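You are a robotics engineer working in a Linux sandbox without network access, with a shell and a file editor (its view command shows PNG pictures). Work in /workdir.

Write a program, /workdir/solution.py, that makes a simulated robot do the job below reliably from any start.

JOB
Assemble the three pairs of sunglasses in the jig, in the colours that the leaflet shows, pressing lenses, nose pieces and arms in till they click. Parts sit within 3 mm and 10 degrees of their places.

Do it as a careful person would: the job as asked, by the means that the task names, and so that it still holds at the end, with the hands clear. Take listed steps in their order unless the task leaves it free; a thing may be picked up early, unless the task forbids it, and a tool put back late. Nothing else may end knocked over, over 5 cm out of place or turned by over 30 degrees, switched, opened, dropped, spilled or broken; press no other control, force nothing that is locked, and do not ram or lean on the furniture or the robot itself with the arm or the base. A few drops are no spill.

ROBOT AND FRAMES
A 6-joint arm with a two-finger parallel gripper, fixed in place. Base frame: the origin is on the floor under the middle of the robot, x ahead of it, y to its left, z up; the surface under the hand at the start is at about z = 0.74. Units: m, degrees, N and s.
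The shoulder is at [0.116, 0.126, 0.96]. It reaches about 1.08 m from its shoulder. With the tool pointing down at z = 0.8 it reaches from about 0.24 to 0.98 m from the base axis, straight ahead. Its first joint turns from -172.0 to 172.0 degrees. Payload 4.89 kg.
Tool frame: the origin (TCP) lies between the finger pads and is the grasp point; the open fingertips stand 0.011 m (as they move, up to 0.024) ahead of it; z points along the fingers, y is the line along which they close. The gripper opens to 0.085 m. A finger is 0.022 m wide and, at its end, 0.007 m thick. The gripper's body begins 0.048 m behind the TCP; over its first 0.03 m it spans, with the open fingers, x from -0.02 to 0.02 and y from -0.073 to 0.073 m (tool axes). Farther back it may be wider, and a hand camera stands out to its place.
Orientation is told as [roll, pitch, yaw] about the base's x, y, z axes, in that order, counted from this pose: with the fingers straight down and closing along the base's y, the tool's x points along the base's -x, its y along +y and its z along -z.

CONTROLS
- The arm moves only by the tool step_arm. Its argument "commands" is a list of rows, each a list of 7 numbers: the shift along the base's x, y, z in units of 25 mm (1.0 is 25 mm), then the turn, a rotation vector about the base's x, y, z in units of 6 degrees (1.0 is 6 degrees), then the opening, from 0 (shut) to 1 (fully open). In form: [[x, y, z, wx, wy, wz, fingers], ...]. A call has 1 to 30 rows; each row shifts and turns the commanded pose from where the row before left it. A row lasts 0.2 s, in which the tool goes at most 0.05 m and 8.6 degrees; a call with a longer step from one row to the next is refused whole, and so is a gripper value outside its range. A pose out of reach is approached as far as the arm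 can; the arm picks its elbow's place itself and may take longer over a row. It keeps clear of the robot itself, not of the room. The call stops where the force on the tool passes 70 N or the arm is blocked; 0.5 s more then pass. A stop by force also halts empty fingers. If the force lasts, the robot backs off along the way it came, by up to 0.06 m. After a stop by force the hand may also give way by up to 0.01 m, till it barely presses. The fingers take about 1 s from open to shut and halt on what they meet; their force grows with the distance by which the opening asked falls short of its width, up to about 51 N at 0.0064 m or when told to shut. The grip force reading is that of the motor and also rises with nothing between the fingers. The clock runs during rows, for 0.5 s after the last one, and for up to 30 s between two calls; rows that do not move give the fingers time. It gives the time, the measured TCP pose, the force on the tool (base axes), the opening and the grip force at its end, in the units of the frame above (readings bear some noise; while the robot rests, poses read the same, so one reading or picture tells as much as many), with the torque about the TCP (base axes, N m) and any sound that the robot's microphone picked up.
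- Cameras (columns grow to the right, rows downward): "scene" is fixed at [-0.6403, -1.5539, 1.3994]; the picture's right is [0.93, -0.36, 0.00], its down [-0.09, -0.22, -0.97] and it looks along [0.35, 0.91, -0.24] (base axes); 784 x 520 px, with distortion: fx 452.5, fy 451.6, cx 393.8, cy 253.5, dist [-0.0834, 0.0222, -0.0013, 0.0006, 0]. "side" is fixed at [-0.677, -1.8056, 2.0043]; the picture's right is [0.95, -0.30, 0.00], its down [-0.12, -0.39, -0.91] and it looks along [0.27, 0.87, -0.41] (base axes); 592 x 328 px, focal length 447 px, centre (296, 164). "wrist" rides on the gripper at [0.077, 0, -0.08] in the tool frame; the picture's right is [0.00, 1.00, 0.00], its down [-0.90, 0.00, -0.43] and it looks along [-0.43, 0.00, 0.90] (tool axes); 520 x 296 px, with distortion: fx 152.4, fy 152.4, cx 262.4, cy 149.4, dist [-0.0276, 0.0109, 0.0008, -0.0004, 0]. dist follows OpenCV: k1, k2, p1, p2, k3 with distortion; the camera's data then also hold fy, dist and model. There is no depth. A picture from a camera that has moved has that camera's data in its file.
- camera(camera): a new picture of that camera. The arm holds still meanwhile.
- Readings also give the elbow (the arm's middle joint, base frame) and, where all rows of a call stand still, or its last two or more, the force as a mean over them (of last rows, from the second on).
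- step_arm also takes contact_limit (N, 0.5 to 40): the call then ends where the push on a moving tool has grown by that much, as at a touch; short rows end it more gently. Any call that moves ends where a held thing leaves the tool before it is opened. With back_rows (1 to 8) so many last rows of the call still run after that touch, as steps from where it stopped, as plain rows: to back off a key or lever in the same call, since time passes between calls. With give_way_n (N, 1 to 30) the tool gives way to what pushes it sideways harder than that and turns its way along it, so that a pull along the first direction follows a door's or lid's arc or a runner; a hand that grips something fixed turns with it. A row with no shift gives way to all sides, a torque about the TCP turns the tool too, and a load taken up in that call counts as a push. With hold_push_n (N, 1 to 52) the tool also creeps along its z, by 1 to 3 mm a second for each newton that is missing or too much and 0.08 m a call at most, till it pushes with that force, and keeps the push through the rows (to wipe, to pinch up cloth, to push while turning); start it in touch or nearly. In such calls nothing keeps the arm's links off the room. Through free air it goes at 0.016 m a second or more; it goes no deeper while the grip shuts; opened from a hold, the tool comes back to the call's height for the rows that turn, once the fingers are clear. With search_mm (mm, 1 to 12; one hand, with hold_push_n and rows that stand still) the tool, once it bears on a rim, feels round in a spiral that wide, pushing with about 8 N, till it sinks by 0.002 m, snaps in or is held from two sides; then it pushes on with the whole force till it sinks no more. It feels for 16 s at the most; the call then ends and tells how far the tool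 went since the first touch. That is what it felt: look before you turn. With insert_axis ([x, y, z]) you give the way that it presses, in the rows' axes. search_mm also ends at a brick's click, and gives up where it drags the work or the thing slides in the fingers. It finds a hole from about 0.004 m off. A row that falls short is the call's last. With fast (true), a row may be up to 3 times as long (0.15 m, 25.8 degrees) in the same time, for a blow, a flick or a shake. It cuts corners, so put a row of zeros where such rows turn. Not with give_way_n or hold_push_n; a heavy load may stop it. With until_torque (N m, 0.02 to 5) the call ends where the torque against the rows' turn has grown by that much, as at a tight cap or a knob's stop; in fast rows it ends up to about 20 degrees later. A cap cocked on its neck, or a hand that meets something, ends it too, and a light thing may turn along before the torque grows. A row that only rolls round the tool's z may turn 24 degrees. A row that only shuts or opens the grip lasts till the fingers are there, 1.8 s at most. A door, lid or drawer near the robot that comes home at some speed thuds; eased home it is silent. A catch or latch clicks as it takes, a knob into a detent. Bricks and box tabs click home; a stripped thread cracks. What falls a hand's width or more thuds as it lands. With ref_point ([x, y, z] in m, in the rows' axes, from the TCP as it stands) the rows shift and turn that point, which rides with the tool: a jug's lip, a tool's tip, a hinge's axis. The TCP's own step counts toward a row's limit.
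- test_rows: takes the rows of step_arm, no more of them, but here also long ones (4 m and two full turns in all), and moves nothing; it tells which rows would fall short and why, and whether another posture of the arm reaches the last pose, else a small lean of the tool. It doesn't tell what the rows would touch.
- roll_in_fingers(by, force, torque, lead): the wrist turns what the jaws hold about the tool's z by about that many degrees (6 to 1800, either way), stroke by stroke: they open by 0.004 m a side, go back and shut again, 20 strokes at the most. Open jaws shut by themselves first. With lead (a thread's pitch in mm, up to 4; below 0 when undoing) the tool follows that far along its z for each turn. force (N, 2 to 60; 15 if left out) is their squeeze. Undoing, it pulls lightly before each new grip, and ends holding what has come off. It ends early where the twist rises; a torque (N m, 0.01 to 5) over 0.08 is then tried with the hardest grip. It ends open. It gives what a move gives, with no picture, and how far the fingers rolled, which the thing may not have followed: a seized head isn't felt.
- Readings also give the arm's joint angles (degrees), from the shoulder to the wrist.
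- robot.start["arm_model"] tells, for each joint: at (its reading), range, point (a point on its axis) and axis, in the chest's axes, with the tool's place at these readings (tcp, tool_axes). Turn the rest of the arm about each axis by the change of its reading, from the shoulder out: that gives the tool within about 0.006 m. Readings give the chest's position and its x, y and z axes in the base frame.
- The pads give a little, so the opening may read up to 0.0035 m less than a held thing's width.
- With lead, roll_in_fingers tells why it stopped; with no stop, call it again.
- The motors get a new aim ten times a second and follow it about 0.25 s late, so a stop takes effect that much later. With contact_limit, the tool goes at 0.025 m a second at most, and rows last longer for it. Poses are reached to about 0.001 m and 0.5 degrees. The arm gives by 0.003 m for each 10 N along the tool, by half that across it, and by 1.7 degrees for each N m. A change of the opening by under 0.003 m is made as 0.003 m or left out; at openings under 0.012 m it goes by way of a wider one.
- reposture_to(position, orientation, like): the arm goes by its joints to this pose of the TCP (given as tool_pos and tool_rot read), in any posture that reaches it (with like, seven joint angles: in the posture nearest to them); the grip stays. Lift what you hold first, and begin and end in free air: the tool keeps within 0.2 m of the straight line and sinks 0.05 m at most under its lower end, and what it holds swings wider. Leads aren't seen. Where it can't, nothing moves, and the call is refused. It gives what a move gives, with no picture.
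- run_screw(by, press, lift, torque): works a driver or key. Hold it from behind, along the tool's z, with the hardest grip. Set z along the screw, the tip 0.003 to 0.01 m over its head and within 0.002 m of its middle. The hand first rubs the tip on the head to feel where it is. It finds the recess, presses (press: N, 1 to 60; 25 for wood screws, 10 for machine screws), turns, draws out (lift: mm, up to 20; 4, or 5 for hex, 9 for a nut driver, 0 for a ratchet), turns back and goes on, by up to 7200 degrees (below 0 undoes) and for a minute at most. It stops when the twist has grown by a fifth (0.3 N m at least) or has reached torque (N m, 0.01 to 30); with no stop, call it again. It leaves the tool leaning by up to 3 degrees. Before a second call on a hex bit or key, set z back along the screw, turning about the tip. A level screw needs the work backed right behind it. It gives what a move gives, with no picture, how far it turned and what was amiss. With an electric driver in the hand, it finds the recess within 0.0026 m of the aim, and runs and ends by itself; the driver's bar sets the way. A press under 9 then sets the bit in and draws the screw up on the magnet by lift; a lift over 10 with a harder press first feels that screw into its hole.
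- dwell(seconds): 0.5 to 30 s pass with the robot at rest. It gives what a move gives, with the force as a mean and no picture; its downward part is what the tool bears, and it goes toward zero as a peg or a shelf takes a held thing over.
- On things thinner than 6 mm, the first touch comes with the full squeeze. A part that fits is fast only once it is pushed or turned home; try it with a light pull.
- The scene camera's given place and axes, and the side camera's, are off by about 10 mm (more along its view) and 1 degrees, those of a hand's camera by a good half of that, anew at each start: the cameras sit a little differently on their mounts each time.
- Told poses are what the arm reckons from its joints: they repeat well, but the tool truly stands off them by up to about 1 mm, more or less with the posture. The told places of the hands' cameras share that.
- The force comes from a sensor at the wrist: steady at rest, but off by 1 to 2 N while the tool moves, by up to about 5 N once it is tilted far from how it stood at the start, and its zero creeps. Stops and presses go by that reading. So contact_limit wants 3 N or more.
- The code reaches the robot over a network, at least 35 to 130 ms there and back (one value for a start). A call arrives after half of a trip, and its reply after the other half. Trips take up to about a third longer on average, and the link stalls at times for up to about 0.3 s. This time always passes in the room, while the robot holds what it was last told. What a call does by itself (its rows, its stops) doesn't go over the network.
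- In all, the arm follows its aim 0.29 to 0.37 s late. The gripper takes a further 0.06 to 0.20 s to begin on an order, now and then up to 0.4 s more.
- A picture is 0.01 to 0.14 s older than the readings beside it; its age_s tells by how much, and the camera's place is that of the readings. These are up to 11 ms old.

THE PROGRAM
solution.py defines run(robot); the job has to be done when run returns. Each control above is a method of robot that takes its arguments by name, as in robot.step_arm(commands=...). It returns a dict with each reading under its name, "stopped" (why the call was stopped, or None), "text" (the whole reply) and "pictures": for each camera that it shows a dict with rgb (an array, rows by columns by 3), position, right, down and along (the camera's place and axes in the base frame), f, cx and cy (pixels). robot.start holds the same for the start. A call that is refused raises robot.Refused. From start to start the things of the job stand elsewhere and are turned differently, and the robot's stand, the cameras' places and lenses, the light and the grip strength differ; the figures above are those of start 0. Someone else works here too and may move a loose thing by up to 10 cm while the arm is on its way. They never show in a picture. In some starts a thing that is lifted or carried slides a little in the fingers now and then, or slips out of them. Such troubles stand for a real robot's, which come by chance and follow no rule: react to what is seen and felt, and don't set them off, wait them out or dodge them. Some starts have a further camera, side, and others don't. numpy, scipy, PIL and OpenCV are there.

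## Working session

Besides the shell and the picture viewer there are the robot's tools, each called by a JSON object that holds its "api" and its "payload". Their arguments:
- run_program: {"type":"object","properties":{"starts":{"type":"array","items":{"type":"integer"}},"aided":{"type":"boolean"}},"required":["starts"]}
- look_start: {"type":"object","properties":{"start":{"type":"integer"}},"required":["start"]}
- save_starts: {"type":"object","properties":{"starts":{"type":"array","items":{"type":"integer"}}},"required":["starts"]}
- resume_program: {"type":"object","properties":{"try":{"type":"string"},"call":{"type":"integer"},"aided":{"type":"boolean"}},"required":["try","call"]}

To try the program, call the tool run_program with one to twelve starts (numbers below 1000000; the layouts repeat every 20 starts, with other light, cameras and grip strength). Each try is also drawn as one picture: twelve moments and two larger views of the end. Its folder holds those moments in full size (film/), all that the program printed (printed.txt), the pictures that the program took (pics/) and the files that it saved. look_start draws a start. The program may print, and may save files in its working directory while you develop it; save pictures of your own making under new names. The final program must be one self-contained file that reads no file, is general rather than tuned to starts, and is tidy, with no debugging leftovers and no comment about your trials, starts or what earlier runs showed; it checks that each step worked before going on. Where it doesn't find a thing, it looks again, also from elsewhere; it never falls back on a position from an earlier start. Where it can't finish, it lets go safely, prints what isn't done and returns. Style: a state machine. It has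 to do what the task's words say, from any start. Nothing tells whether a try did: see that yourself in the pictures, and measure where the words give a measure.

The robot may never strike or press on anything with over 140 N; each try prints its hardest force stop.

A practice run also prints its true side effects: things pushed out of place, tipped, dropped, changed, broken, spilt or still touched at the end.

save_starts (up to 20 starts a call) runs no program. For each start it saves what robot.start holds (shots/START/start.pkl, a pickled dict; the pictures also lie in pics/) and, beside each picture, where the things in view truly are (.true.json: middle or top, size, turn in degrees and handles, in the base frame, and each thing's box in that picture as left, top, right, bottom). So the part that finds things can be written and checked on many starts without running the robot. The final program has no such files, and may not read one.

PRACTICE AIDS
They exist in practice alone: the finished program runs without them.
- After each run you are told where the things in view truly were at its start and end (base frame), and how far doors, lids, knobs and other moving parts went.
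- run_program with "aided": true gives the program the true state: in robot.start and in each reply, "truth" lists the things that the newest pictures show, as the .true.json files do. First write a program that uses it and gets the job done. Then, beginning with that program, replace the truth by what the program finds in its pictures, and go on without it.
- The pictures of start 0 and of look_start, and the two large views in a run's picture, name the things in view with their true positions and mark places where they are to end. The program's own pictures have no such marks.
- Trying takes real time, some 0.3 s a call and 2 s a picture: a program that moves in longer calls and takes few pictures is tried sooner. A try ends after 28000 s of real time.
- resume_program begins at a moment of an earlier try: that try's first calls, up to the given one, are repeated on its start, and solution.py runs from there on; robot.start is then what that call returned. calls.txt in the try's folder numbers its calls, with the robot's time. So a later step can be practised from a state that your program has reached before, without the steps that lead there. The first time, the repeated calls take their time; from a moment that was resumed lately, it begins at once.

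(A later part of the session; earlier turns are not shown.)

```bash
cd /workdir && cat src/20_vision.py src/25_fixtures.py src/27_leaflet.py
```

```text
# ---------------------------------------------------------------- pictures

def fingertip_reach(opening):
    """How far the fingertips stand ahead of the TCP."""
    return np.interp(opening, [0, 12, 20, 35, 38, 50, 60, 85],
                     [23.9, 24.2, 24.0, 23.0, 22.6, 20.8, 18.7, 10.8])


def hand_boxes(opening):
    """The gripper as boxes (x0, x1, y0, y1, z0, z1) in the tool frame."""
    inner, tip = opening / 2, fingertip_reach(opening)
    half = [(-11, 11, inner, inner + 7.3, tip - 38, tip),
            (-8, 8, inner + 7, inner + 13, tip - 38, tip - 5.5),
            (-14, 14, inner + 2, inner + 24, tip - 62, tip - 32),
            (-18, 18, inner + 2, inner + 34, -48, tip - 44),
            (-20, 20, 0, 73, -75, -46)]
    return [(x0, x1, side * y0, side * y1, z0, z1)
            for x0, x1, y0, y1, z0, z1 in half for side in SIDES]


def box_corners(boxes):
    ends = np.array(list(itertools.product((0, 1), repeat=3)))
    return np.reshape(boxes, (-1, 3, 2))[:, range(3), ends]


class View:
    """A picture of the wrist camera and the pose from which it was taken."""

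    def __init__(self, picture, tool, opening, correction):
        self.rgb = np.asarray(picture["rgb"], np.float32)
        self.focal = np.array([picture["f"], picture.get("fy", picture["f"])])
        self.centre = np.array([picture["cx"], picture["cy"]])
        self.distortion = np.array(picture.get("dist", np.zeros(5)), float)
        self.told = shift(*np.array(picture["position"]) * 1000)
        axes = np.array([picture["right"], picture["down"], picture["along"]]).T
        self.told[:3, :3] = Rotation.from_matrix(axes).as_matrix()
        self.tool, self.opening = tool, opening
        self.correct(correction)

    def correct(self, correction):
        """Sets the camera's true pose, and marks the pixels that the gripper leaves free."""
        self.pose = self.told @ correction
        self.free = np.zeros(self.rgb.shape[:2], np.float32)
        self.free[3:-2, 2:-2] = 1
        for corners in box_corners(hand_boxes(self.opening)):
            self.cover(apply(self.tool, corners))
        return self

    def cover(self, corners):
        """Leaves out the pixels behind a convex body."""
        hull = cv2.convexHull(np.round(self.project(corners)).astype(np.int32))
        cv2.fillConvexPoly(self.free, hull, 0)
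        cv2.polylines(self.free, [hull], True, 0, 3)

    def discount(self, points):
        """Gives less weight to the pixels along edges that are known to be of something else."""
        known = np.zeros_like(self.free)
        for pixel in np.round(self.project(points)).astype(int).tolist():
            cv2.circle(known, pixel, 2, 0.5, -1)
        self.free = np.minimum(self.free, 1 - known)

    def project(self, points, camera=None):
        camera = self.pose if camera is None else camera
        local = (points - camera[:3, 3]) @ camera[:3, :3]
        depth = np.maximum(local[..., 2], 5.0)
        x, y = local[..., 0] / depth, local[..., 1] / depth
        k1, k2, p1, p2, k3 = self.distortion
        r2 = np.minimum(x * x + y * y, 5.0)
        gain = 1 + r2 * (k1 + r2 * (k2 + r2 * k3))
        bent = np.stack([x * gain + 2 * p1 * x * y + p2 * (r2 + 2 * x * x),
                         y * gain + 2 * p2 * x * y + p1 * (r2 + 2 * y * y)], -1)
        return self.centre + self.focal * bent

    def tinted(self, tint, others):
        """The same view, showing only how much of a tint each pixel has that the others lack."""
        _, sizes, axes = np.linalg.svd(unit(np.array(others)), full_matrices=False)
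        own = tint - axes[sizes > 0.1].T @ axes[sizes > 0.1] @ tint
        view = copy.copy(self)
        view.rgb = np.dstack([np.maximum(100 * self.rgb @ own / (own @ own), 0).astype(np.float32)] * 3)
        view.free = self.free * ~ndimage.binary_dilation(self.rgb.max(2) > 240, iterations=3)
        return view

    def fingertips(self):
        return self.tool @ shift(z=fingertip_reach(self.opening) - 3)

    def colours(self, pixels, interpolation=cv2.INTER_LINEAR):
        grid = pixels.astype(np.float32).reshape(-1, pixels.shape[-2], 2)
        colours = cv2.remap(self.rgb, grid, None, interpolation, borderMode=cv2.BORDER_REPLICATE)
        return colours.reshape(*pixels.shape[:-1], 3)

    def weights(self, pixels):
        rows, columns = self.free.shape
        cells = np.round(pixels).astype(int)
        return self.free[cells[..., 1].clip(0, rows - 1), cells[..., 0].clip(0, columns - 1)]

    def shows(self, pixels):
        return self.weights(pixels) > 0


# ---------------------------------------------------------------- fitting solids to edges

class Trace:
    """The picture's edges that lie next to the outline of a solid at a supposed pose."""

    STEP = 0.25

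    def __init__(self, view, edges, pose, reach):
        points, directions = edges
        pixels = view.project(apply(pose, points))
        ahead = view.project(apply(pose, points + 0.1 * directions))
        shown = view.shows(pixels)
        self.view, self.points = view, points[shown]
        self.normals = unit(ahead - pixels)[shown][:, ::-1] * [1, -1]
        self.pixels, self.strength = pixels[shown], view.weights(pixels[shown])
        if shown.any():
            self.snap_to_edges(reach)

    def snap_to_edges(self, reach):
        offsets = np.arange(-reach - 1.5, reach + 1.51, self.STEP)
        across = self.pixels[:, None] + self.normals[:, None] * offsets[:, None]
        along = self.normals[:, None, ::-1] * [0.6, -0.6]
        profile = sum(self.view.colours(across + k * along, cv2.INTER_CUBIC) for k in (-1, 0, 1)) / 3
        slope = ndimage.gaussian_filter1d(profile, 0.5 / self.STEP, axis=1, order=1) / self.STEP
        slope = np.linalg.norm(slope, axis=2)
        peaks = (slope > np.roll(slope, 1, 1)) & (slope >= np.roll(slope, -1, 1))
        appeal = np.sqrt(slope) * peaks * (abs(offsets) <= reach) / (1 + (offsets / reach) ** 2)
        each, best = np.arange(len(slope)), appeal.argmax(1).clip(1, len(offsets) - 2)
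        before, top, after = (slope[each, best + k] for k in (-1, 0, 1))
        fraction = (0.5 * (after - before) / np.maximum(2 * top - before - after, 1e-6)).clip(-1, 1)
        self.pixels = self.pixels + self.normals * (offsets[best] + fraction * self.STEP)[:, None]
        self.strength *= (appeal.max(1) > 0) * top ** 2 / (top ** 2 + 6.0 ** 2)

    def misses(self, pose, camera=None):
        """By how many pixels each point of the outline misses its edge."""
        pixels = self.view.project(apply(pose, self.points), camera)
        return ((pixels - self.pixels) * self.normals).sum(1)

    def support(self, pose):
        return self.strength / (1 + (self.misses(pose) / 0.7) ** 4)


def robust_solve(misses, strength, start, spread, scale):
    """Gauss-Newton with outliers weighted down; spread tells how far each number may be from 0."""
    values, free = start.copy(), np.flatnonzero(spread)
    prior = np.diag(1 / np.asarray(spread, float)[free] ** 2)
    first = misses(values)
    jacobian = np.array([misses(values + 0.02 * np.eye(len(values))[k]) - first
                         for k in free]).T / 0.02
    for _ in range(6):
        error = first + jacobian @ (values - start)[free]
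        weighted = jacobian.T * strength / (1 + (error / scale) ** 2) ** 2
        values[free] -= np.linalg.solve(weighted @ jacobian + prior,
                                        weighted @ error + prior @ values[free])
    return values


@dataclass
class Sighting:
    pose: np.ndarray
    quality: float          # the share of the outline that the pictures confirm


LEVEL = (20, 20, 0, 0, 0, 20)
AFLOAT = (20, 20, 20, 0, 0, 20)
LOOSE = (20, 20, 20, 30, 30, 20)
STEADY = (1, 1, 0, 0, 0, 1)
WIDE, CLOSE, FINE = (6, 4, 3, 2, 1.5), (3, 2, 1.5, 1.5), (2, 1.5)       # reaches, in pixels


def fit(solid, guess, views, spread=LEVEL, reaches=(4, 3, 2, 1.5), axes=None):
    """Moves a solid from a guessed pose until its outline lies on the edges in the views.

    spread tells how far it may shift and turn in the given axes, by default those of the base.
    """
    axes = shift(*guess[:3, 3]) if axes is None else axes
    offset, change, pose, traced = inverse(axes) @ guess, np.zeros(6), guess, None
    for reach in reaches:
        if traced is None or abs(change - traced).max() > 2:
            edges = [solid.edges_from(apply(inverse(pose), view.pose[:3, 3])) for view in views]
            traced = change
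        traces = [Trace(view, shown, pose, reach) for view, shown in zip(views, edges)]

        def misses(values):
            return np.concatenate([trace.misses(moved(axes, values) @ offset) for trace in traces])

        strength = np.concatenate([trace.strength for trace in traces])
        change = robust_solve(misses, strength, change, spread, 0.6 * reach)
        pose = moved(axes, change) @ offset
    support = np.concatenate([trace.support(pose) for trace in traces])
    expected = sum(len(points) for points, _ in edges)
    return Sighting(pose, support.sum() / max(len(support), 0.35 * expected, 1))


def edge_map(view, grid):
    """The edges on a grid of points, as complex numbers whose angle is twice their direction."""
    pixels = view.project(grid)
    plan = cv2.GaussianBlur(view.colours(pixels), (0, 0), 0.7)
    down, right = np.gradient(plan, axis=(0, 1))
    edges = ((right + 1j * down) ** 2).sum(2)
    edges *= view.weights(pixels) / (abs(edges) + 7.0 ** 2)
    return cv2.GaussianBlur(np.dstack([edges.real, edges.imag]).astype(np.float32), (0, 0), 0.7)


def search(solid, view, around, span, cell, yaws, roll=0):
    """Likely poses of a solid in the x-y plane of a pose, up to span (x, y) away from it."""
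    points, directions = solid.plan(roll)
    margin = int(np.linalg.norm(points[:, :2], axis=1).max() / cell) + 2
    xs, ys = (cell * np.arange(-(half // cell) - margin, half // cell + margin + 1) for half in span)
    grid = np.stack(np.broadcast_arrays(xs, ys[:, None], solid.face), -1)
    edges = edge_map(view, apply(around, grid))
    best_score, best_yaw = -1.0, 0.0
    for yaw in yaws:
        cells = np.round(apply(turn(z=yaw), points) / cell).astype(int) + margin
        doubled = -(apply(turn(z=yaw), directions) @ [1, 1j, 0]) ** 2 / len(cells)
        pattern = np.zeros((2 * margin + 1, 2 * margin + 1, 2), np.float32)
        np.add.at(pattern, (cells[:, 1], cells[:, 0]), np.c_[doubled.real, doubled.imag])
        score = cv2.matchTemplate(edges, pattern, cv2.TM_CCORR)
        best_yaw = np.where(score > best_score, yaw, best_yaw)
        best_score = np.maximum(score, best_score)
    peaks = (best_score == ndimage.maximum_filter(best_score, 9)) & (best_score > 0.15)
    centred = shift(*-apply(turn(y=roll), solid.middle)[:2]) @ turn(y=roll)
    return [Sighting(around @ shift(xs[column + margin], ys[row + margin])
                     @ turn(z=best_yaw[row, column]) @ centred, best_score[row, column])
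            for row, column in np.argwhere(peaks)]


def leading(sightings, count):
    """The poses of the best sightings."""
    return [seen.pose for seen in sorted(sightings, key=lambda seen: -seen.quality)[:count]]


def best_fit(solid, guesses, views, spread=LEVEL, reaches=(4, 3, 2, 1.5)):
    fits = [fit(solid, guess, views, spread, reaches) for guess in guesses]
    return max(fits, key=lambda sighting: sighting.quality, default=Sighting(np.eye(4), 0.0))


# ---------------------------------------------------------------- colours

# Red, green and blue as shares of those of the jig's grey plate.
PLASTICS = {"white": (1.05, 1.05, 0.95), "red": (0.7, 0.25, 0.23), "black": (0.24, 0.25, 0.22)}
TINTS = {"blue": (0.26, 0.53, 1.1), "brown": (0.6, 0.36, 0.17), "green": (0.27, 0.5, 0.28)}


def colour_at(points, views, percentile=35):
    """The colour that the views show at these points, leaving out glints."""
    samples = [np.full(3, 255.0)]
    for view in views:
        pixels = view.project(points)
        samples.append(view.colours(pixels)[view.shows(pixels)])
    return np.percentile(np.vstack(samples), percentile, axis=0)


def colour_gap(colour, other):
    """How unlike two colours are; hue counts for more than brightness."""
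    ratio = np.log((np.asarray(colour) + 0.03) / (np.asarray(other) + 0.03))
    return np.linalg.norm(ratio - 0.6 * ratio.mean())


def colour_name(colour, palette):
    return min(palette, key=lambda name: colour_gap(colour, palette[name]), default="")


def has_hue(colour, model):
    """Whether a colour is the model's, only lighter or darker and a little more or less vivid."""
    hue, wanted = (logs - logs.mean() for logs in np.log(np.add([colour, model], 0.03)))
    vividness = np.clip(hue @ wanted / (wanted @ wanted + 1e-9), 0.7, 1.6)
    return np.linalg.norm(hue - vividness * wanted) < 0.19
# ---------------------------------------------------------------- the jig and the camera's mount

def sight_jig(view, table):
    ahead = shift(view.tool[0, 3] + 80, view.tool[1, 3], table)
    plates = [fit(PLATE, guess, [view], AFLOAT).pose
              for guess in leading(search(PLATE, view, ahead, (280, 280), 4.0, range(-90, 90, 3)), 4)]
    return best_fit(LOCATORS, [plate @ turn(z=yaw) for plate in plates for yaw in (0, 180)],
                    [view], AFLOAT, (2, 1.5))


def sight_fixture(solid, views, jig):
    """The lens board or the rack; they stand in a row with the jig, to its right."""
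    found = search(solid, views[-1], jig @ shift(y=-320), (70, 170), 3.0, range(-9, 10, 3))
    return best_fit(solid, leading(found, 4), views)


def sight_leaflet(views, jig):
    """The leaflet leans back on its stand, somewhere behind the jig."""
    found = [seen for x in range(120, 480, 14) for yaw in range(-32, 33, 4)
             for seen in search(LEAFLET, views[-1], jig @ shift(x) @ turn(z=yaw) @ ON_STAND,
                                (0, 240), 6.0, [0])]
    return best_fit(LEAFLET, leading(found, 5), views)


def left_edge(view, jig):
    """The y up to which the hand may go: where the table's colour ends, a wall may begin."""
    strips = [apply(jig, [[x, y, 0] for x in range(-150, 50, 5)]) for y in range(200, 900, 10)]
    colours = unit(np.array([colour_at(strip, [view]) for strip in strips]))
    alike = np.linalg.norm(colours - np.median(colours[:20], axis=0), axis=1) < 0.07
    return strips[np.flatnonzero(alike).max(initial=20)][:, 1].min() - 10


def calibrate(views, jig):
    """Finds the camera's true place on the hand, and the jig's, whose height has been felt."""
    sightings = []
    for view in views:
        found = [seen for z in (-8, 0, 8)
                 for seen in search(LOCATORS, view, shift(z=z) @ jig, (30, 30), 2.0, [0])]
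        sightings.append(best_fit(LOCATORS, leading(found, 2), [view], AFLOAT))
    shown = [(view, seen.pose) for view, seen in zip(views, sightings) if seen.quality > 0.4]
    if len(shown) < len(views) - 1:
        raise Setback("the jig doesn't show clearly")
    values = np.zeros(12)
    for scale in (50, 50, 1, 0.8):
        traces = [Trace(view, LOCATORS.edges_from(apply(inverse(pose), view.pose[:3, 3])), pose, 1.5)
                  for view, pose in shown]

        def misses(numbers):
            return np.concatenate([
                trace.misses(moved(jig, numbers[6:]), moved(trace.view.told, numbers[:6]))
                for trace in traces])

        values = robust_solve(misses, np.concatenate([trace.strength for trace in traces]),
                              values, (20, 20, 20, 3, 3, 3) + LEVEL, scale)
        correction, found = moved(np.eye(4), values[:6]), moved(jig, values[6:])
        if scale <= 1:
            shown = [(view.correct(correction), found) for view in views]
    if fit(LOCATORS, found, views, LEVEL, (1.5,)).quality < 0.5:
        raise Setback("the pictures of the jig don't agree")
    return correction, found
# ---------------------------------------------------------------- reading the leaflet

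# The drawing of the finished job: the jig's outline, and the step from one pair to the next.
DRAWN_JIG = Solid([(np.array([[41.1, 6.4], [14.8, -54.9], [11.6, -54.5], [-51.9, -5.4],
                              [-25.9, 56.2], [-22.3, 56.5]]), 0.2)], 2.0, floor=-0.2, crisp_top=True)
DRAWING_ON_PAGE, DRAWN_STEP = shift(-82, 25), np.array([21.2, -16.4, 0])
DRAWN_LENS = np.linspace([-17.5, 33.0, 0], [-21.0, 25.5, 0], 12)
DRAWN_ARM = np.linspace([-7.0, 38.1, 0], [12.0, 38.1, 0], 20)
BLANK_PAPER = DRAWN_ARM + [6, 10, 0]


def named_once_each(colours, palette):
    """Shares out a palette's names among as many colours, whatever the light they are seen in."""
    brightness = np.exp(np.log(np.add(colours, 1e-3)).mean() - np.log(list(palette.values())).mean())
    (gap, names), (next_gap, _), *_ = sorted(
        (sum(colour_gap(colour / brightness, palette[name]) for colour, name in zip(colours, order)), order)
        for order in itertools.permutations(palette))
    if next_gap < gap + 0.1:
        raise Setback("the leaflet's colours can't be told apart")
    return names


def read_colours(leaflet, view):
    """The colours of plastic and lenses for each pair, from the near nest to the far one."""
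    found = search(DRAWN_JIG, view, leaflet @ DRAWING_ON_PAGE, (50, 50), 1.5, range(-6, 7, 3))
    seen = best_fit(DRAWN_JIG, leading(found, 3), [view], (10, 10, 10, 2, 2, 2), WIDE)
    if seen.quality < 0.5:
        raise Setback("the leaflet's drawing is not to be seen")
    plastics, tints = [], []
    for nest in range(len(NESTS)):
        paper, arm, lens = (colour_at(apply(seen.pose, points + nest * DRAWN_STEP), [view], 50)
                            for points in (BLANK_PAPER, DRAWN_ARM, DRAWN_LENS))
        plastics.append(arm / paper)
        tints.append(lens / paper)
    return list(zip(named_once_each(plastics, PLASTICS), named_once_each(tints, TINTS)))
```

```bash
cd /workdir && cat src/30_hand.py src/40_kinds.py
```

```text
# ---------------------------------------------------------------- the hand

FULL_OPENING = 85.0
ROW_SHIFT, ROW_TURN, ROWS_PER_CALL = 25.0, 6.0, 30


class Hand:
    """Moves the gripper and keeps what it last felt and heard."""

    def __init__(self, robot):
        self.robot, self.clicked = robot, False
        self.mount, self.correction = None, np.eye(4)       # of the camera, once calibrated
        self.read(robot.start)
        self.aim, self.asked = self.pose, min(self.opening, FULL_OPENING)
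        model = robot.start["arm_model"]
        joints, axes = 1000 * np.array(model["point"]), np.array(model["axis"])
        self.pivot = joints[0] + 1000 * np.array(robot.start["chest position"])
        self.sidestep = (joints[5] - joints[0]) @ axes[1]
        self.span = np.linalg.norm(np.cross(joints[[3, 4]] - joints[[1, 3]], axes[1]), axis=1).sum()
        self.knuckle = abs((joints[6] - joints[5]) @ axes[5])
        self.neck = (1000 * np.array(model["tcp"]) - joints[5]) @ axes[6]

    def read(self, reply):
        roll, pitch, yaw = reply["tool_rot"]
        self.pose = (shift(*1000 * np.array(reply["tool_pos"]))
                     @ turn(z=yaw) @ turn(y=pitch) @ turn(x=roll) @ turn(y=180))
        self.force = np.array(reply["force"], float)
        self.opening, self.squeeze = 1000 * reply["opening"], reply["finger_force"]
        self.stopped = reply["stopped"]
        self.listen(reply)

    def listen(self, reply):
        """A part is home once it has clicked, unless it has popped off again."""
        for sound in re.findall("snap|click|pop", " ".join(re.findall("heard:.*", reply["text"]))):
            self.clicked = sound != "pop"

    def posture(self, pose):
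        """The angles of the first and last joint at a pose, and how far the arm has to stretch."""
        x, y, _ = wrist = apply(pose, [0, 0, -self.neck]) - self.pivot
        heading = np.arctan2(y, x) - np.arcsin(min(1, self.sidestep / np.hypot(x, y)))
        across = np.array([-np.sin(heading), np.cos(heading), 0])
        outward = unit(np.cross(pose[:3, 2], across))
        roll = np.arctan2(outward @ pose[:3, 1], -outward @ pose[:3, 0])
        stretch = np.linalg.norm(np.cross(wrist - self.knuckle * outward, across))
        return np.degrees(heading), np.degrees(roll), stretch

    def wrist_roll(self, pose):
        return self.posture(pose)[1]

    def strain(self, pose):
        """How awkward a pose is for the wrist."""
        return (self.wrist_roll(pose) / 120) ** 2 + tilt_of(pose) / 15

    def reaches(self, pose):
        """Whether the arm can take a pose, with a little to spare."""
        _, roll, stretch = self.posture(pose)
        return abs(roll) < 171 and 0.25 * self.span < stretch < self.span - 8 and pose[2, 2] < -0.4

    def drawn_in(self, pose):
        """The pose, brought as much nearer as the arm's length calls for."""
        for _ in range(40):
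            if self.posture(pose)[2] > self.span - 6:
                pose = shift(*5 * unit(self.pivot[:2] - pose[:2, 3])) @ pose
        return pose

    def path(self, start, goal, stride):
        """Poses along a straight line, turning the way round that the wrist can follow."""
        ends = []
        for pose in (start, goal):
            lean = unit(np.cross([0, 0, -1], pose[:3, 2])) * tilt_of(pose)
            heading, roll, _ = self.posture(pose)
            yaw = heading - roll + wrapped(yaw_of(turn(*-lean) @ pose) - heading + roll)
            ends.append(np.r_[place_of(pose), lean, yaw])
        way, swing = np.linalg.norm(ends[1][:3] - ends[0][:3]), np.linalg.norm(ends[1][3:] - ends[0][3:])
        return [shift(*step[:3]) @ turn(*step[3:6]) @ downward(0, 0, 0, step[6])
                for step in np.linspace(*ends, int(max(way / stride, swing / 6.5)) + 2)]

    def rows_along(self, poses):
        return [np.r_[(after - before)[:3, 3] / ROW_SHIFT, turn_between(before, after) / ROW_TURN,
                      self.asked / FULL_OPENING].tolist() for before, after in zip(poses, poses[1:])]

    def move(self, goal, stride=40.0, **options):
        """Goes straight to a pose, and tells whether nothing stopped it."""
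        rows, start = self.rows_along(self.path(self.aim, goal, stride)), self.aim
        for first in range(0, len(rows), ROWS_PER_CALL):
            self.read(self.robot.step_arm(commands=rows[first:first + ROWS_PER_CALL], **options))
            if self.stopped:
                way = unit((goal - start)[:3, 3])
                on_line = shift(*way * ((self.pose - start)[:3, 3] @ way)) @ start
                self.aim = on_line if "row's line" in self.stopped else self.pose
                return False
        self.aim = goal
        return True

    def glide(self, goal, stride=40.0):
        """A move through free air, after which the aim is known to lie close to the reading."""
        if not self.move(goal, stride):
            raise Setback(f"a move was stopped: {self.stopped}")
        place = place_of(self.pose) + (self.aim - self.pose)[:3, 3].clip(-0.8, 0.8)
        self.aim = placed(turn(*turn_between(self.pose, self.aim).clip(-0.4, 0.4)) @ self.pose, place)

    def lift(self, height):
        self.glide(shift(z=height) @ self.aim, 15.0)

    def back_off(self, height):
        """Rises off something that the hand has pressed on or run into."""
        goal = shift(z=height) @ self.aim
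        if not self.move(goal, 8.0):
            self.move(goal, 8.0)

    def feel(self, way, limit=3.5):
        """Moves gently by a vector, and tells whether it touched something."""
        return not self.move(shift(*way) @ self.aim, max(1.0, np.linalg.norm(way) / 25),
                             contact_limit=limit)

    def feel_round(self):
        """Feels for the hole on whose edge the held part stands, and lets the part sink in."""
        self.read(self.robot.step_arm(commands=self.rows_along(6 * [self.aim]), hold_push_n=9,
                                      search_mm=4, insert_axis=[0, 0, -1]))
        self.aim = self.pose

    def wipe(self, way):
        """Moves by a level vector while bearing lightly on what is under the fingertips."""
        self.move(shift(*way) @ self.aim, 2.5, hold_push_n=5)
        self.aim = self.pose

    def push(self, force, depth, twists=()):
        """Pushes straight down, up to a force or depth, and twists, until it clicks; then eases off."""
        start, rest, zero = self.pose, self.aim, self.force
        for _ in range(40):
            load, sunk = self.force - zero, start[2, 3] - self.pose[2, 3]
            if self.clicked or load[2] > force or sunk > depth:
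                break
            relief = (0.6 * (start - self.pose)[:2, 3] + 0.15 * load[:2]).clip(-1, 1)
            if not self.move(shift(*relief, -min(2.0, force / 6)) @ self.aim):
                break
        for twisted in [self.aim @ turn(z=angle) for angle in twists]:
            if not self.clicked and not self.stopped:
                self.move(twisted)
        self.move(at_height(rest, self.pose[2, 3]))

    def holds(self, width):
        return self.squeeze > 8 and -3.0 < self.opening - width < 2.5

    def grip(self, opening):
        self.asked = float(np.clip(opening, 0, FULL_OPENING))
        self.move(self.aim)

    def view(self):
        reply = self.robot.camera(camera="wrist")
        self.listen(reply)
        return View(reply["pictures"]["wrist"], self.pose, self.opening, self.correction)
# ---------------------------------------------------------------- the four kinds of part

@dataclass(eq=False)
class Grip:
    tool: np.ndarray        # the tool's pose in the part's axes
    width: float
    opening: float          # on the way in
    cost: float
    direct: bool = True     # otherwise the part has to be set down and gripped anew
    grounded: bool = False  # the fingertips go down onto what the part lies on
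    twist: tuple = (0, 0, 0)    # how the jaws turn the part as they shut on it

    def resembles(self, tool):
        return apart(self.tool, tool) < 5 and abs(np.diag(inverse(self.tool) @ tool)).min() > 0.99


def pinch(point, yaw, pitch, width, along=0.0):
    """The tool pose whose fingertips end at a point, so far along their width."""
    return downward(*point, yaw, pitch) @ shift(-along, 0, -fingertip_reach(width))


def sine(angle):
    return np.sin(np.radians(abs(angle)))


def is_level(pose):
    return tilt_of(pose) < 0.8


def is_standing(pose):
    return pose[2, 1] > 0.9


def is_on_edge(pose):
    return abs(pose[2, 0]) > 0.7


def roll_of(pose):
    """The turn about its own y that would bring a part's z uppermost."""
    return np.degrees(np.arctan2(pose[2, 0], pose[2, 2]))


class Kind:
    """How a kind of part is found, gripped and fitted."""

    palette = PLASTICS
    unlit_share = 30            # the percentage of it that is likely to be free of glints
    symmetries = (0,)
    rolls = (0,)                # the ways up in which it can lie, as turns about its y
    mistakes = [np.eye(4)]      # changes of its pose that leave its outline much the same
    spread = LEVEL
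    least_quality = 0.68
    doubt = 0.08                # what falls short of that by so much is worth a closer look
    squeeze = 20.0              # how far the fingers are told to close beyond its width
    lift = 28.0
    detent = 0.0                # how far over its seat it rests until it is pressed in
    top, straddle = 0.0, 0.0    # the height at which it is pressed, and the opening for that
    most_askew = 6.0            # how far it may be turned in its seat before it is pressed
    twists = ()                 # the turns that help it in under the fingertips
    bulge = 0.0                 # how far its underside stands out beyond its edges
    store_looks = ((210, 0, 15),)       # a look is the camera's distance, a yaw and a pitch
    swings = (0, 80, -40)               # each new look at a thing comes from another side

    def swung(self, looks, attempt):
        return np.add(looks, (0, self.swings[attempt % len(self.swings)], 0))

    def is_plausible(self, part):
        return has_hue(part.shade, self.palette.get(part.colour(), (1, 1, 1)))

    def store(self, bench):
        """The middle of the place where parts of this kind are kept."""
        return apply(bench.jig, [0, 200, 0])

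    def close_looks(self, pose):
        return (150, 0, -5), (160, -90, -8), (155, -60, 20)

    def rests(self, bench, part):
        """Where a part that is awkward to grip can be set down; one on edge is made to tip over."""
        lie = np.eye(4)
        if is_on_edge(part.pose):
            lie = shift(z=12) @ turn(y=-48 * np.sign(part.pose[2, 0]))
        return [bench.jig @ shift(x, y) @ turn(z=yaw) @ lie @ shift(*-self.solid.middle[:2])
                for x in (-100, 20) for y in (220, 320, 420) for yaw in range(0, 360, 90)]

    def edge_grips(self, pose, ys):
        """Grips across the two faces of a part that stands on its edge."""
        width, roll = self.solid.face - self.solid.floor, roll_of(pose)
        for (rank, y), yaw in itertools.product(enumerate(ys), (90, -90)):
            tool = shift(0, y, self.solid.middle[2]) @ turn(y=roll) @ pinch((0, 0, -1), yaw, 0, width)
            yield Grip(tool, width, width + 14, rank, False, True, (0, wrapped(roll, 90), 0))

    def guesses(self, bench, view, spot, span):
        """Likely poses of parts that lie on the table or on what stands there."""
        guesses = []
        for roll, height in itertools.product(self.rolls, (PLATE_TOP / 2, POST_TOP)):
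            plane = shift(*spot[:2], bench.table + height)
            found = []
            for pose in leading(search(self.solid, view, plane, (span, span), *self.raster, roll), 12):
                middle, resting = apply(pose, self.solid.middle), bench.settled(self, pose)
                ray, rise = place_of(view.pose) - middle, (apply(resting, self.solid.middle) - middle)[2]
                if -12 < rise < 22:
                    found.append(bench.settled(self, shift(*ray * rise / ray[2]) @ pose))
            guesses += found[:9 // len(self.rolls) + 1]
        return guesses

    def sightings(self, bench, views, guesses):
        """A tilt shows poorly, so a part lies as guessed unless another slant fits clearly better."""
        found = [fit(self.solid, guess, views, self.spread, CLOSE) for guess in guesses]
        if len(views) == 1:
            return found
        slanted = [fit(self.solid, guess, views, LOOSE) for guess in guesses]
        for count in (3, 1, 1):
            slanted += [fit(self.solid, pose @ mistake, views, LOOSE, WIDE)
                        for pose in leading(slanted, count) for mistake in self.mistakes]
        for seen in slanted:
            skin = apply(seen.pose, np.vstack([self.solid.points, self.solid.body]))
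            if -5 < min(skin[:, 2] - bench.ground(self, skin)) < 7 and not is_standing(seen.pose):
                found.append(Sighting(seen.pose, seen.quality - 0.08))
        return found

    def sight_held(self, view, pose):
        return fit(self.outline, pose, [view], self.in_hand, WIDE, view.fingertips())


class Frame(Kind):
    """Held by the peg on its bridge, and laid between the locators."""

    name, solid, outline, raster = "frame", FRAME, FRAME, (2.0, range(0, 360, 6))
    seats = [np.eye(4)]
    in_hand = (3, 1, 0.1, 0.3, 0.3, 10)

    def guesses(self, bench, view, spot, span):
        return [guess @ turn(z=yaw) for guess in super().guesses(bench, view, spot, span)
                for yaw in (0, 180)]

    def grips(self, pose):
        for pitch, yaw in itertools.product((0, -12, -18, -24), range(0, 360, 15)):
            point = (0, PEG_Y, RIM_TOP + 1.0 + 5 * sine(pitch))
            yield Grip(pinch(point, yaw, pitch, PEG_WIDTH, 6 * bool(pitch)), PEG_WIDTH, 14, -pitch,
                       is_level(pose))


class Lens(Kind):
    """Held by its edges, let into its rim and pressed in with the fingertips."""

    name, solid, outline, raster = "lens", LENS, LENS_FACE, (1.5, range(0, 180, 10))
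    seats = [shift(side * RIM_X, 0, LENS_SEAT) for side in SIDES]
    palette, unlit_share, symmetries = TINTS, 15, (0, 180)
    store_looks = (160, -90, -8), (165, -90, 20)
    in_hand = (3, 0, 0, 0, 0, 0)
    squeeze, detent, top, straddle = 4.0, 1.2, LENS_OVER, 22.0
    most_askew, twists = 10.0, (3, 6, 0, -3, -6, -10, 10)
    bulge, least_quality = LENS_UNDER - LENS_EDGE / 2, 0.6

    # The planes in which it can lean on a post.
    LEANS = [turn(z=way) @ shift(12) @ turn(y=tilt) @ shift(out, 0, LENS_UNDER)
             for way in range(0, 360, 30) for tilt, out in ((34, 3), (24, 16))]

    def store(self, bench):
        return apply(bench.board, [0, 0, POST_TOP])

    def rests(self, bench, part):
        return [post @ shift(z=LENS_UNDER) @ turn(z=90) for post in bench.posts()]

    def guesses(self, bench, view, spot, span):
        guesses = super().guesses(bench, view, spot, span)
        for post in bench.posts():
            if apart(post, shift(*spot)) < span + 20:
                guesses += leading(search(LENS, view, post @ shift(z=LENS_UNDER), (15, 15), *self.raster), 1)
                guesses += leading([seen for lean in self.LEANS for seen in
                                    search(LENS, view, post @ lean, (10, 8), *self.raster)], 6)
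        return guesses

    def sightings(self, bench, views, guesses):
        """Its curved face can feign a slight tilt."""
        return [Sighting(seen.pose, seen.quality - 0.06 * (0.8 < tilt_of(seen.pose) < 8))
                for seen in super().sightings(bench, views, guesses)]

    def sight_held(self, view, pose):
        """It is taken to be turned as it was picked up, unless another turn fits clearly better."""
        seen = super().sight_held(view, pose)
        turned = fit(LENS_FACE, pose, [view], (3, 1, 0.15, 0.2, 3, 5), WIDE, view.fingertips())
        clearly = np.linalg.norm(turn_between(pose, turned.pose)) > 4
        return turned if clearly and turned.quality > seen.quality + 0.1 else seen

    def overhang(self, pose):
        """The spot of a lens that overhangs its seat most, and the heading of its edge there."""
        edge = apply(pose, LENS.points)[:, :2]
        size = np.linalg.norm(2 * edge / [LENS_LONG, LENS_SHORT], LENS_POWER, axis=1)
        most = np.argmax(np.linalg.norm(edge, axis=1) * (1 - 1 / size))
        x, y, _ = LENS.directions[most]
        return LENS.points[most] * [1, 1, 0] - [2 * y, -2 * x, 0], np.degrees(np.arctan2(-x, y))

    def grips(self, pose):
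        """One that lies flat has so low an edge that it may take the fingertips' corners to hold it."""
        for yaw, side in itertools.product((0, 180, 90, -90), SIDES if tilt_of(pose) < 5 else ()):
            width = LENS_LONG if yaw % 180 else LENS_SHORT
            yield Grip(pinch((0, 0, -0.5), yaw, 12 * side, width, -10 * side), width, width + 7,
                       12.5 + (width - LENS_SHORT) / 2, False, True)
        for yaw, askew, pitch, along, (depth, shallow), gap in itertools.product(
                (0, 180, 90, -90), (0, 13, -13), (0, 10, -10, 20, -20, 30, -30), (0, 4, -4, 7, -7),
                ((4.0, 0), (3.0, 1.5), (0.5, 12)), (7, 4.5)):
            width = LENS_LONG if yaw % 180 else LENS_SHORT
            grounded = depth < LENS_UNDER
            direct = is_level(pose) and width == LENS_SHORT and not pitch and not askew
            cost = shallow + 6 * (not direct) + abs(pitch) / 20 + (along / 4.5) ** 2 + (7 - gap) / 2
            if not (grounded and (pitch or tilt_of(pose) > 14)):
                yield Grip(pinch((0, 0, -depth), yaw + askew, pitch, width, along), width,
                           width + gap + abs(askew) / 4, cost + abs(askew), direct, grounded, (0, 0, askew))


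class Nose(Kind):
    """Held across its pads and pressed onto the peg."""

    name, solid, outline, raster = "nose piece", NOSE, NOSE, (1.2, range(0, 360, 12))
    seats = [shift(0, PEG_Y, RIM_TOP)]
    palette = {}
    spread = (20, 20, 0.3, 0.3, 0.3, 20)
    rolls = 0, 90
    in_hand = (3, 1, 0.15, 0.2, 0.5, 1)
    detent, top = 2.2, NOSE_HIGH
    least_quality, doubt = 0.56, 0.03

    def sightings(self, bench, views, guesses):
        """On its edge it looks like any small bar, so it has to show more clearly there."""
        return [Sighting(seen.pose, seen.quality - 0.15 * is_on_edge(seen.pose))
                for seen in super().sightings(bench, views, guesses)]

    def grips(self, pose):
        if is_on_edge(pose):
            yield from self.edge_grips(pose, [-4])
            return
        for pitch, yaw, gap, along in itertools.product((0, -12, -22), (90, -90), (11, 5), (0, 6, -6)):
            point = (0, -4, max(2.8, 1.0 + (11 - along) * sine(pitch)))
            yield Grip(pinch(point, yaw, pitch, NOSE_WIDTH, along), NOSE_WIDTH, NOSE_WIDTH + gap,
                       point[2] - pitch + (11 - gap) / 3 + abs(along) / 2, is_level(pose) and not pitch)
        for yaw, along in itertools.product((0, 180), (0, 5, -5)):
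            yield Grip(pinch((0, NOSE.middle[1], 2.8), yaw, 0, NOSE_LONG, along), NOSE_LONG,
                       NOSE_LONG + 8, 12 + abs(along) / 2, False)


class Arm(Kind):
    """Drawn from the rack by its bend and pressed into its socket.

    One that has fallen is laid across two lens posts, taken from there at a slant and racked again.
    """

    name, solid, raster = "arm", ARM, (2.0, range(0, 360, 3))
    seats = [shift(side * SOCKET_X, SOCKET_Y, SOCKET_FLOOR) @ UPRIGHT for side in SIDES]
    rolls = 0, 180
    mistakes = [shift(y=y) for y in (-14, -7, 7, 14)] + [
        end @ turn(y=roll) for end in (np.eye(4), shift(y=ARM_LONG) @ turn(z=180)) for roll in (0, 90, 180, 270)]
    store_looks, swings = ((210, -70, 0), (210, -110, 0)), (0, 18, -18)
    lift, detent = 50.0, 2.5

    def is_plausible(self, part):
        """It is too thin to show its colour purely."""
        return True

    def store(self, bench):
        return apply(bench.rack, [0, 0, 110])

    def close_looks(self, pose):
        return self.store_looks if is_standing(pose) else np.add(super().close_looks(pose), (30, 0, 0))

    def rests(self, bench, part):
        if is_on_edge(part.pose):
            return super().rests(bench, part)
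        across = [bench.board @ shift(24, y, POST_TOP + ARM_THICK / 2) @ turn(z=90)
                  @ turn(y=180 * (part.pose[2, 2] < 0)) for y in POST_ROWS]
        there = any(abs(pose - part.pose)[:3, :3].max() < 0.3 and apart(pose, part.pose) < 15
                    for pose in across)
        return bench.slots() if there else across

    def guesses(self, bench, view, spot, span):
        racked = [slot @ shift(y=17) @ turn(x, 0, z) @ shift(y=-17) for x in (-3, 0, 3) for z in (-2, 2)
                  for slot in bench.slots() if apart(slot, shift(*spot)) < span + 20]
        if spot[2] > bench.table + RACK_TOP + 15:
            return racked
        return racked + super().guesses(bench, view, spot, span)

    def sightings(self, bench, views, guesses):
        """A racked one shows poorly, but there is nothing to mistake it for."""
        racked = [fit(RACKED_ARM, guess, views, (0.3, 0.3, 0, 2, 2, 2), CLOSE)
                  for guess in guesses if is_standing(guess)]
        lying = super().sightings(bench, views, [guess for guess in guesses if not is_standing(guess)])
        return ([Sighting(seen.pose, seen.quality + 0.2) for seen in racked]
                + [Sighting(seen.pose, seen.quality - 0.15 * self.is_border(seen.pose, views))
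                   for seen in lying])

    def is_border(self, pose, views):
        """Whether a supposed arm parts two unlike surfaces, as the rim of a table does."""
        spine, gaps = apply(pose, [(0, y, 0) for y in range(10, 100, 5)]), []
        for view in views:
            across = 11 * unit(np.cross(spine - place_of(view.pose), pose[:3, 1]))
            gaps += map(colour_gap, *(view.colours(view.project(spine + side * across)) for side in SIDES))
        return np.percentile(gaps, 25) > 0.15

    def sight_held(self, view, pose):
        """Its sides tell how it leans one way; seen edge-on, only its shoulder tells the other."""
        eye = apply(inverse(pose), place_of(view.pose))
        edge_on = abs(eye[0]) > abs(eye[2])
        seen = fit(ARM, pose, [view], (0, 0.5, 0, 1, 0, not edge_on), CLOSE, view.fingertips())
        end = fit(SHOULDERS[int(eye[0] > 0)], seen.pose, [view], (0, 0, 0, 0, 10, 0), WIDE,
                  view.fingertips())
        return Sighting(end.pose if edge_on and end.quality > 0.5 else seen.pose, seen.quality)

    def grips(self, pose):
        if is_standing(pose):
            for yaw, pitch in itertools.product((90, -90), (0, 12, -12, 24, -24)):
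                tool = inverse(UPRIGHT) @ pinch((0, -2, 105), yaw, pitch, ARM_THICK) @ shift(z=10)
                yield Grip(tool, ARM_THICK, 17, 3.0 * (yaw < 0) + abs(pitch) / 4)
            return
        if is_on_edge(pose):
            yield from self.edge_grips(pose, (62, 48, 76, 34, 90, 20))
            return
        face, twist = turn(y=roll_of(pose)), (0, wrapped(roll_of(pose), 90), 0)
        for y, pitch in itertools.product((66, 60), (45, 38, 52)):
            yield Grip(face @ pinch((0, y, -5), 90, pitch, 9), 9, 22, abs(pitch - 45) / 7,
                       False, False, twist)
        for y, yaw, gap in itertools.product((62, 48, 76, 34, 90, 20), (90, -90), (14, 6)):
            width = np.interp(y, (8.5, 100), (12, 7.2))
            yield Grip(face @ pinch((0, y, -1), yaw, 0, width), width, width + gap,
                       abs(y - 62) / 7 + (14 - gap) / 2, False, True, twist)


FRAMES, LENSES, NOSES, ARMS = KINDS = Frame(), Lens(), Nose(), Arm()
```

```bash
cd /workdir && cat src/50_bench.py
```

```text
# ---------------------------------------------------------------- the bench

SEARCH_LOOKS = (240, -60, 0), (210, 0, 15)
WRIST_BOXES = [(-46, 46, -46, 46, -290, -75), (20, 108, -38, 38, -135, -58)]    # wrist, camera


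@dataclass(eq=False)
class Part:
    kind: Kind
    shade: np.ndarray       # the darkest that it has looked, since glints only brighten it
    pose: np.ndarray
    quality: float
    fitted: bool = False

    def colour(self):
        return colour_name(self.shade, self.kind.palette)

    def middle(self):
        return apply(self.pose, self.kind.solid.middle)

    def repeats(self, other):
        """Whether this is just another sighting of a part, rather than one that lies on top of it."""
        relative, solid = inverse(other.pose) @ self.pose, self.kind.solid
        body, edge = apply(relative, solid.body), apply(relative, solid.points)
        inside = (solid.height_at(body[:, :2]) > 0) & (abs(body[:, 2]) < 6)
        if inside.mean() < 0.2 and np.linalg.norm(other.middle() - self.middle()) > 22:
            return False
        return (self.quality < self.kind.least_quality + 0.04
                or (self.colour() == other.colour() and not other.fitted)
                or cdist(edge[:, :2], solid.points[:, :2]).min(1).mean() < 3)


class Bench:
    """What is known to be on the table, and how the hand gets about and looks at it."""

    def __init__(self, hand):
        self.hand, self.parts, self.table, self.left_edge = hand, [], TABLE_ABOUT, np.inf
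        self.jig = self.board = self.rack = self.leaflet = self.grey = None
        self.lenience = 0.0     # how much less clearly than usual a part may show

    def posts(self):
        return [self.board @ post for post in POSTS]

    def slots(self):
        return [self.rack @ slot for slot in SLOTS]

    def blocks(self):
        return [(PLATE, self.jig), (BOARD, self.board), (RACK, self.rack)]

    def fixtures(self):
        return self.blocks() + [(LOCATORS, self.jig)] + [(POST, post) for post in self.posts()]

    def ground(self, kind, points):
        """The level of what a part of this kind could lie on at these points; brinks don't count."""
        level = np.full(len(points), self.table)
        for solid, pose in self.fixtures() + [
                (part.kind.solid, part.pose) for part in self.parts
                if is_level(part.pose) and (part.fitted or part.kind is not kind)]:
            xy = apply(inverse(pose), points)[:, :2]
            height = solid.height_at(xy + 1.5 * np.sign(xy))
            level = np.maximum(level, (height > 0) * (pose[2, 3] + solid.floor + height))
        return level

    def settled(self, kind, pose):
        """How a part comes to rest, straight over or under a pose."""
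        solid = kind.solid
        skin = np.vstack([solid.points, solid.body * [1, 1, 0] + [0, 0, solid.floor - kind.bulge]])
        skin, middle = apply(pose, skin[::1 + len(skin) // 400]), apply(pose, solid.body.mean(0))
        rise, *slope = linprog([1, 0, 0], -np.c_[np.ones(len(skin)), (skin - middle)[:, :2]],
                               skin[:, 2] - self.ground(kind, skin),
                               bounds=[(None, None)] + 2 * [(-0.6, 0.6)]).x
        tilt = turn(*np.degrees(np.arctan([slope[1], -slope[0]])))
        return shift(z=rise) @ shift(*middle) @ tilt @ shift(*-middle) @ pose

    def is_on_jig(self, part):
        body = apply(inverse(self.jig) @ part.pose, part.kind.solid.body)
        return PLATE.height_at(body[:, :2]).any()

    def vacant(self, part, pose):
        """Whether a part could lie at a pose without coming near another."""
        body = apply(pose, part.kind.solid.body)[:, :2]
        return all(cdist(body, apply(other.pose, other.kind.solid.body)[:, :2]).min() > 6
                   for other in self.parts if other is not part)

    def ways_out(self, part):
        """Shifts that could free a part, those first that lead to open ground without climbing."""
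        body = apply(part.pose, part.kind.solid.body)
        compass = np.array([apply(turn(z=heading), [1, 0, 0]) for heading in range(0, 360, 30)])
        rings = np.vstack([radius * compass for radius in (10, 20, 30)])
        around = (body[::1 + len(body) // 40, None] + rings).reshape(-1, 3)

        def effort(way):
            climb = max((self.ground(part.kind, body + share * way) - body[:, 2]).max()
                        for share in (0.25, 0.5, 0.75, 1))
            level = self.ground(part.kind, around + way)
            return max(climb, 0) + 10 * np.mean(level > np.median(level)) + np.linalg.norm(way) / 50

        ways = [length * way for way in compass for length in (20, 40)]
        return sorted((way for way in ways if self.vacant(part, shift(*way) @ part.pose)), key=effort)

    def obstacles(self, but):
        """All that is in the way; the hand goes among the racked arms only to take one."""
        return (self.fixtures() + [(STAND, self.leaflet)]
                + [(part.kind.solid, part.pose) for part in self.parts if part is not but]
                + [(FULL_RACK, self.rack)] * (but is None))

    def clear(self, tool, opening, margin, but=None, load=()):
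        """Whether the hand at this pose, with the boxes of its load, touches nothing."""
        boxes = np.sort(np.reshape(hand_boxes(opening) + WRIST_BOXES + list(load), (-1, 3, 2)))
        boxes = boxes + [-margin, margin]
        corners = apply(tool, box_corners(boxes).reshape(-1, 3))
        if corners[:, 2].min() < self.table or corners[:, 1].max() > self.left_edge:
            return False
        for solid, pose in self.obstacles(but):
            if apart(pose, tool) < solid.radius + 220:
                edges = apply(inverse(tool) @ pose, solid.points)[:, None]
                if (solid.contains(apply(inverse(pose), corners)).any()
                        or ((edges > boxes[..., 0]) & (edges < boxes[..., 1])).all(2).any()):
                    return False
        return True

    def can_take(self, part, grip):
        """Whether there is room for the fingers to get round a part, and to lift it."""
        take = part.pose @ grip.tool
        lowest = take @ shift(z=-1.0 * grip.grounded)
        return (self.clear(lowest, grip.opening, 0.6, part) and self.clear(lowest, grip.width, 0.3, part)
                and self.clear(take @ shift(z=-25), grip.opening, 5.0, part)
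                and self.hand.reaches(take) and self.hand.reaches(shift(z=part.kind.lift) @ take))

    def travel(self, goal, part=None, held=None):
        """Goes up, across and down to a pose, as low as is clear for the hand and its part."""
        hand, load = self.hand, []
        if part:
            points = apply(held, part.kind.solid.points)
            load = [np.c_[points.min(0), points.max(0)].ravel()]
        lowest = max(hand.aim[2, 3], goal[2, 3])
        for height in np.arange(lowest, lowest + 400, 12):
            way = hand.path(*(hand.drawn_in(at_height(end, height)) for end in (hand.aim, goal)), 15.0)
            if all(self.clear(pose, opening, 6.0, part, load)
                   for pose in way for opening in {round(hand.opening), round(hand.asked)}):
                break
        else:
            raise NoRoom("there is no clear way")
        for pose in (way[0], way[-1]):
            if height > min(hand.aim[2, 3], goal[2, 3]) and abs(pose - hand.aim).max() > 0.02:
                hand.glide(pose)
        hand.glide(goal)

    def view_of(self, spot, distance, yaw, pitch):
        """Takes a picture of a spot, from as near to the wished-for pose as there is room."""
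        self.hand.asked = FULL_OPENING
        changes = sorted(itertools.product(range(0, 200, 20), (0, -40, 40, -90, 90), (0, -15, -30, -50)),
                         key=lambda change: change[0] + abs(change[1]) - 1.5 * change[2])
        for further, swing, nod in changes:
            tool = (downward(*spot, yaw + swing, pitch + nod)
                    @ shift(*-apply(self.hand.mount, [0, 0, distance + further])))
            if self.clear(tool, FULL_OPENING, 14.0) and self.hand.reaches(tool):
                self.travel(tool)
                return self.hand.view()
        raise NoRoom("there is no room to look")

    def hides(self, view, part):
        """Whether the leaflet, or the racked arms, stand between the camera and a part."""
        sight = np.linspace(part.middle(), place_of(view.pose), 60)
        screens = [(STAND, self.leaflet)] + [(FULL_RACK, self.rack)] * (part.kind is not ARMS)
        return any(solid.contains(apply(inverse(pose), sight)).any() for solid, pose in screens)

    def parts_in(self, views, kind, spot, span, least, guesses=()):
        """The parts of a kind that show at least so clearly around a spot."""
        if kind is ARMS:        # any long edge looks much like one
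            for view, (solid, pose) in itertools.product(views, self.blocks()):
                view.discount(apply(pose, solid.points))
        sightings = kind.sightings(self, views, [*guesses, *kind.guesses(self, views[-1], spot, span)])
        parts, fitted = [], [part for part in self.parts if part.fitted and part.kind is kind]
        for seen in sorted(sightings, key=lambda seen: -seen.quality):
            if seen.quality < least:
                break
            body = apply(seen.pose, (RACKED_ARM if is_standing(seen.pose) else kind.solid).body)
            shade = min((colour_at(body, [view], kind.unlit_share) for view in views), key=sum)
            part = Part(kind, shade / self.grey, seen.pose, seen.quality)
            if (kind.is_plausible(part) and not all(self.hides(view, part) for view in views)
                    and not any(map(part.repeats, parts + fitted))):
                parts.append(part)
        return parts

    def look_for(self, kind, spot, span, looks, doubt=0.0, earlier=()):
        """Looks around a spot, and notes and returns the parts that were not known."""
        views = [self.view_of(spot, *look) for look in looks]
        parts = self.parts_in(views, kind, spot, span, kind.least_quality - self.lenience - doubt,
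                              [part.pose for part in earlier])
        for part, known in itertools.product(parts, self.loose(kind)):
            if (np.linalg.norm(part.middle() - known.middle()) < 7
                    and min(part.quality, known.quality) > kind.least_quality):
                shades = [part.shade] + [known.shade] * (not is_standing(part.pose))
                part.shade = known.shade = min(shades, key=sum)
        self.forget(earlier)
        new = [part for part in parts if not any(map(part.repeats, self.loose(kind)))]
        self.parts += new
        return new

    def look_again(self, part, attempt):
        """Replaces what is known of a loose part by what close looks show."""
        looks = part.kind.swung(part.kind.close_looks(part.pose), attempt)
        try:
            return self.look_for(part.kind, part.middle(), 24, looks, earlier=[part])
        except NoRoom:
            self.forget([part])
            return []

    def rounds(self, kind, near):
        """The spots and looks of a search of the whole table, beginning where the part may be."""
        store = kind.store(self)
        spots = [apply(self.jig, [x, y, 0]) for x in (-150, 20, 190, 310) for y in range(-500, 700, 180)]
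        spots = [spot for spot in spots if spot[1] < self.left_edge
                 and not STAND.contains(apply(inverse(self.leaflet), spot + [-60, 0, 5]))]
        quick = ([(near, SEARCH_LOOKS)] * (near is not None)
                 + [(store, kind.swung(kind.store_looks, attempt)) for attempt in range(len(kind.swings))]
                 + [(spot, SEARCH_LOOKS[1:]) for spot in spots])
        thorough = [(spot, SEARCH_LOOKS) for spot in spots]
        start = store if near is None else near
        return [stop for stops in (quick, thorough)
                for stop in sorted(stops, key=lambda stop: np.linalg.norm(stop[0] - start))]

    def seek(self, kind, enough, attempt=0, near=None):
        """Searches until enough(parts of this kind), checking doubtful finds from close by."""
        for spot, looks in self.rounds(kind, near):
            with contextlib.suppress(NoRoom):
                for part in self.look_for(kind, spot, 130, kind.swung(looks, attempt), kind.doubt):
                    if near is not None or len(looks) == 1 or part.quality < kind.least_quality + 0.1:
                        self.look_again(part, attempt)
            if enough(self.loose(kind)):
                return True
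        return False

    def loose(self, kind):
        return [part for part in self.parts if part.kind is kind and not part.fitted]

    def forget(self, parts):
        self.parts = [part for part in self.parts if part not in parts]
```

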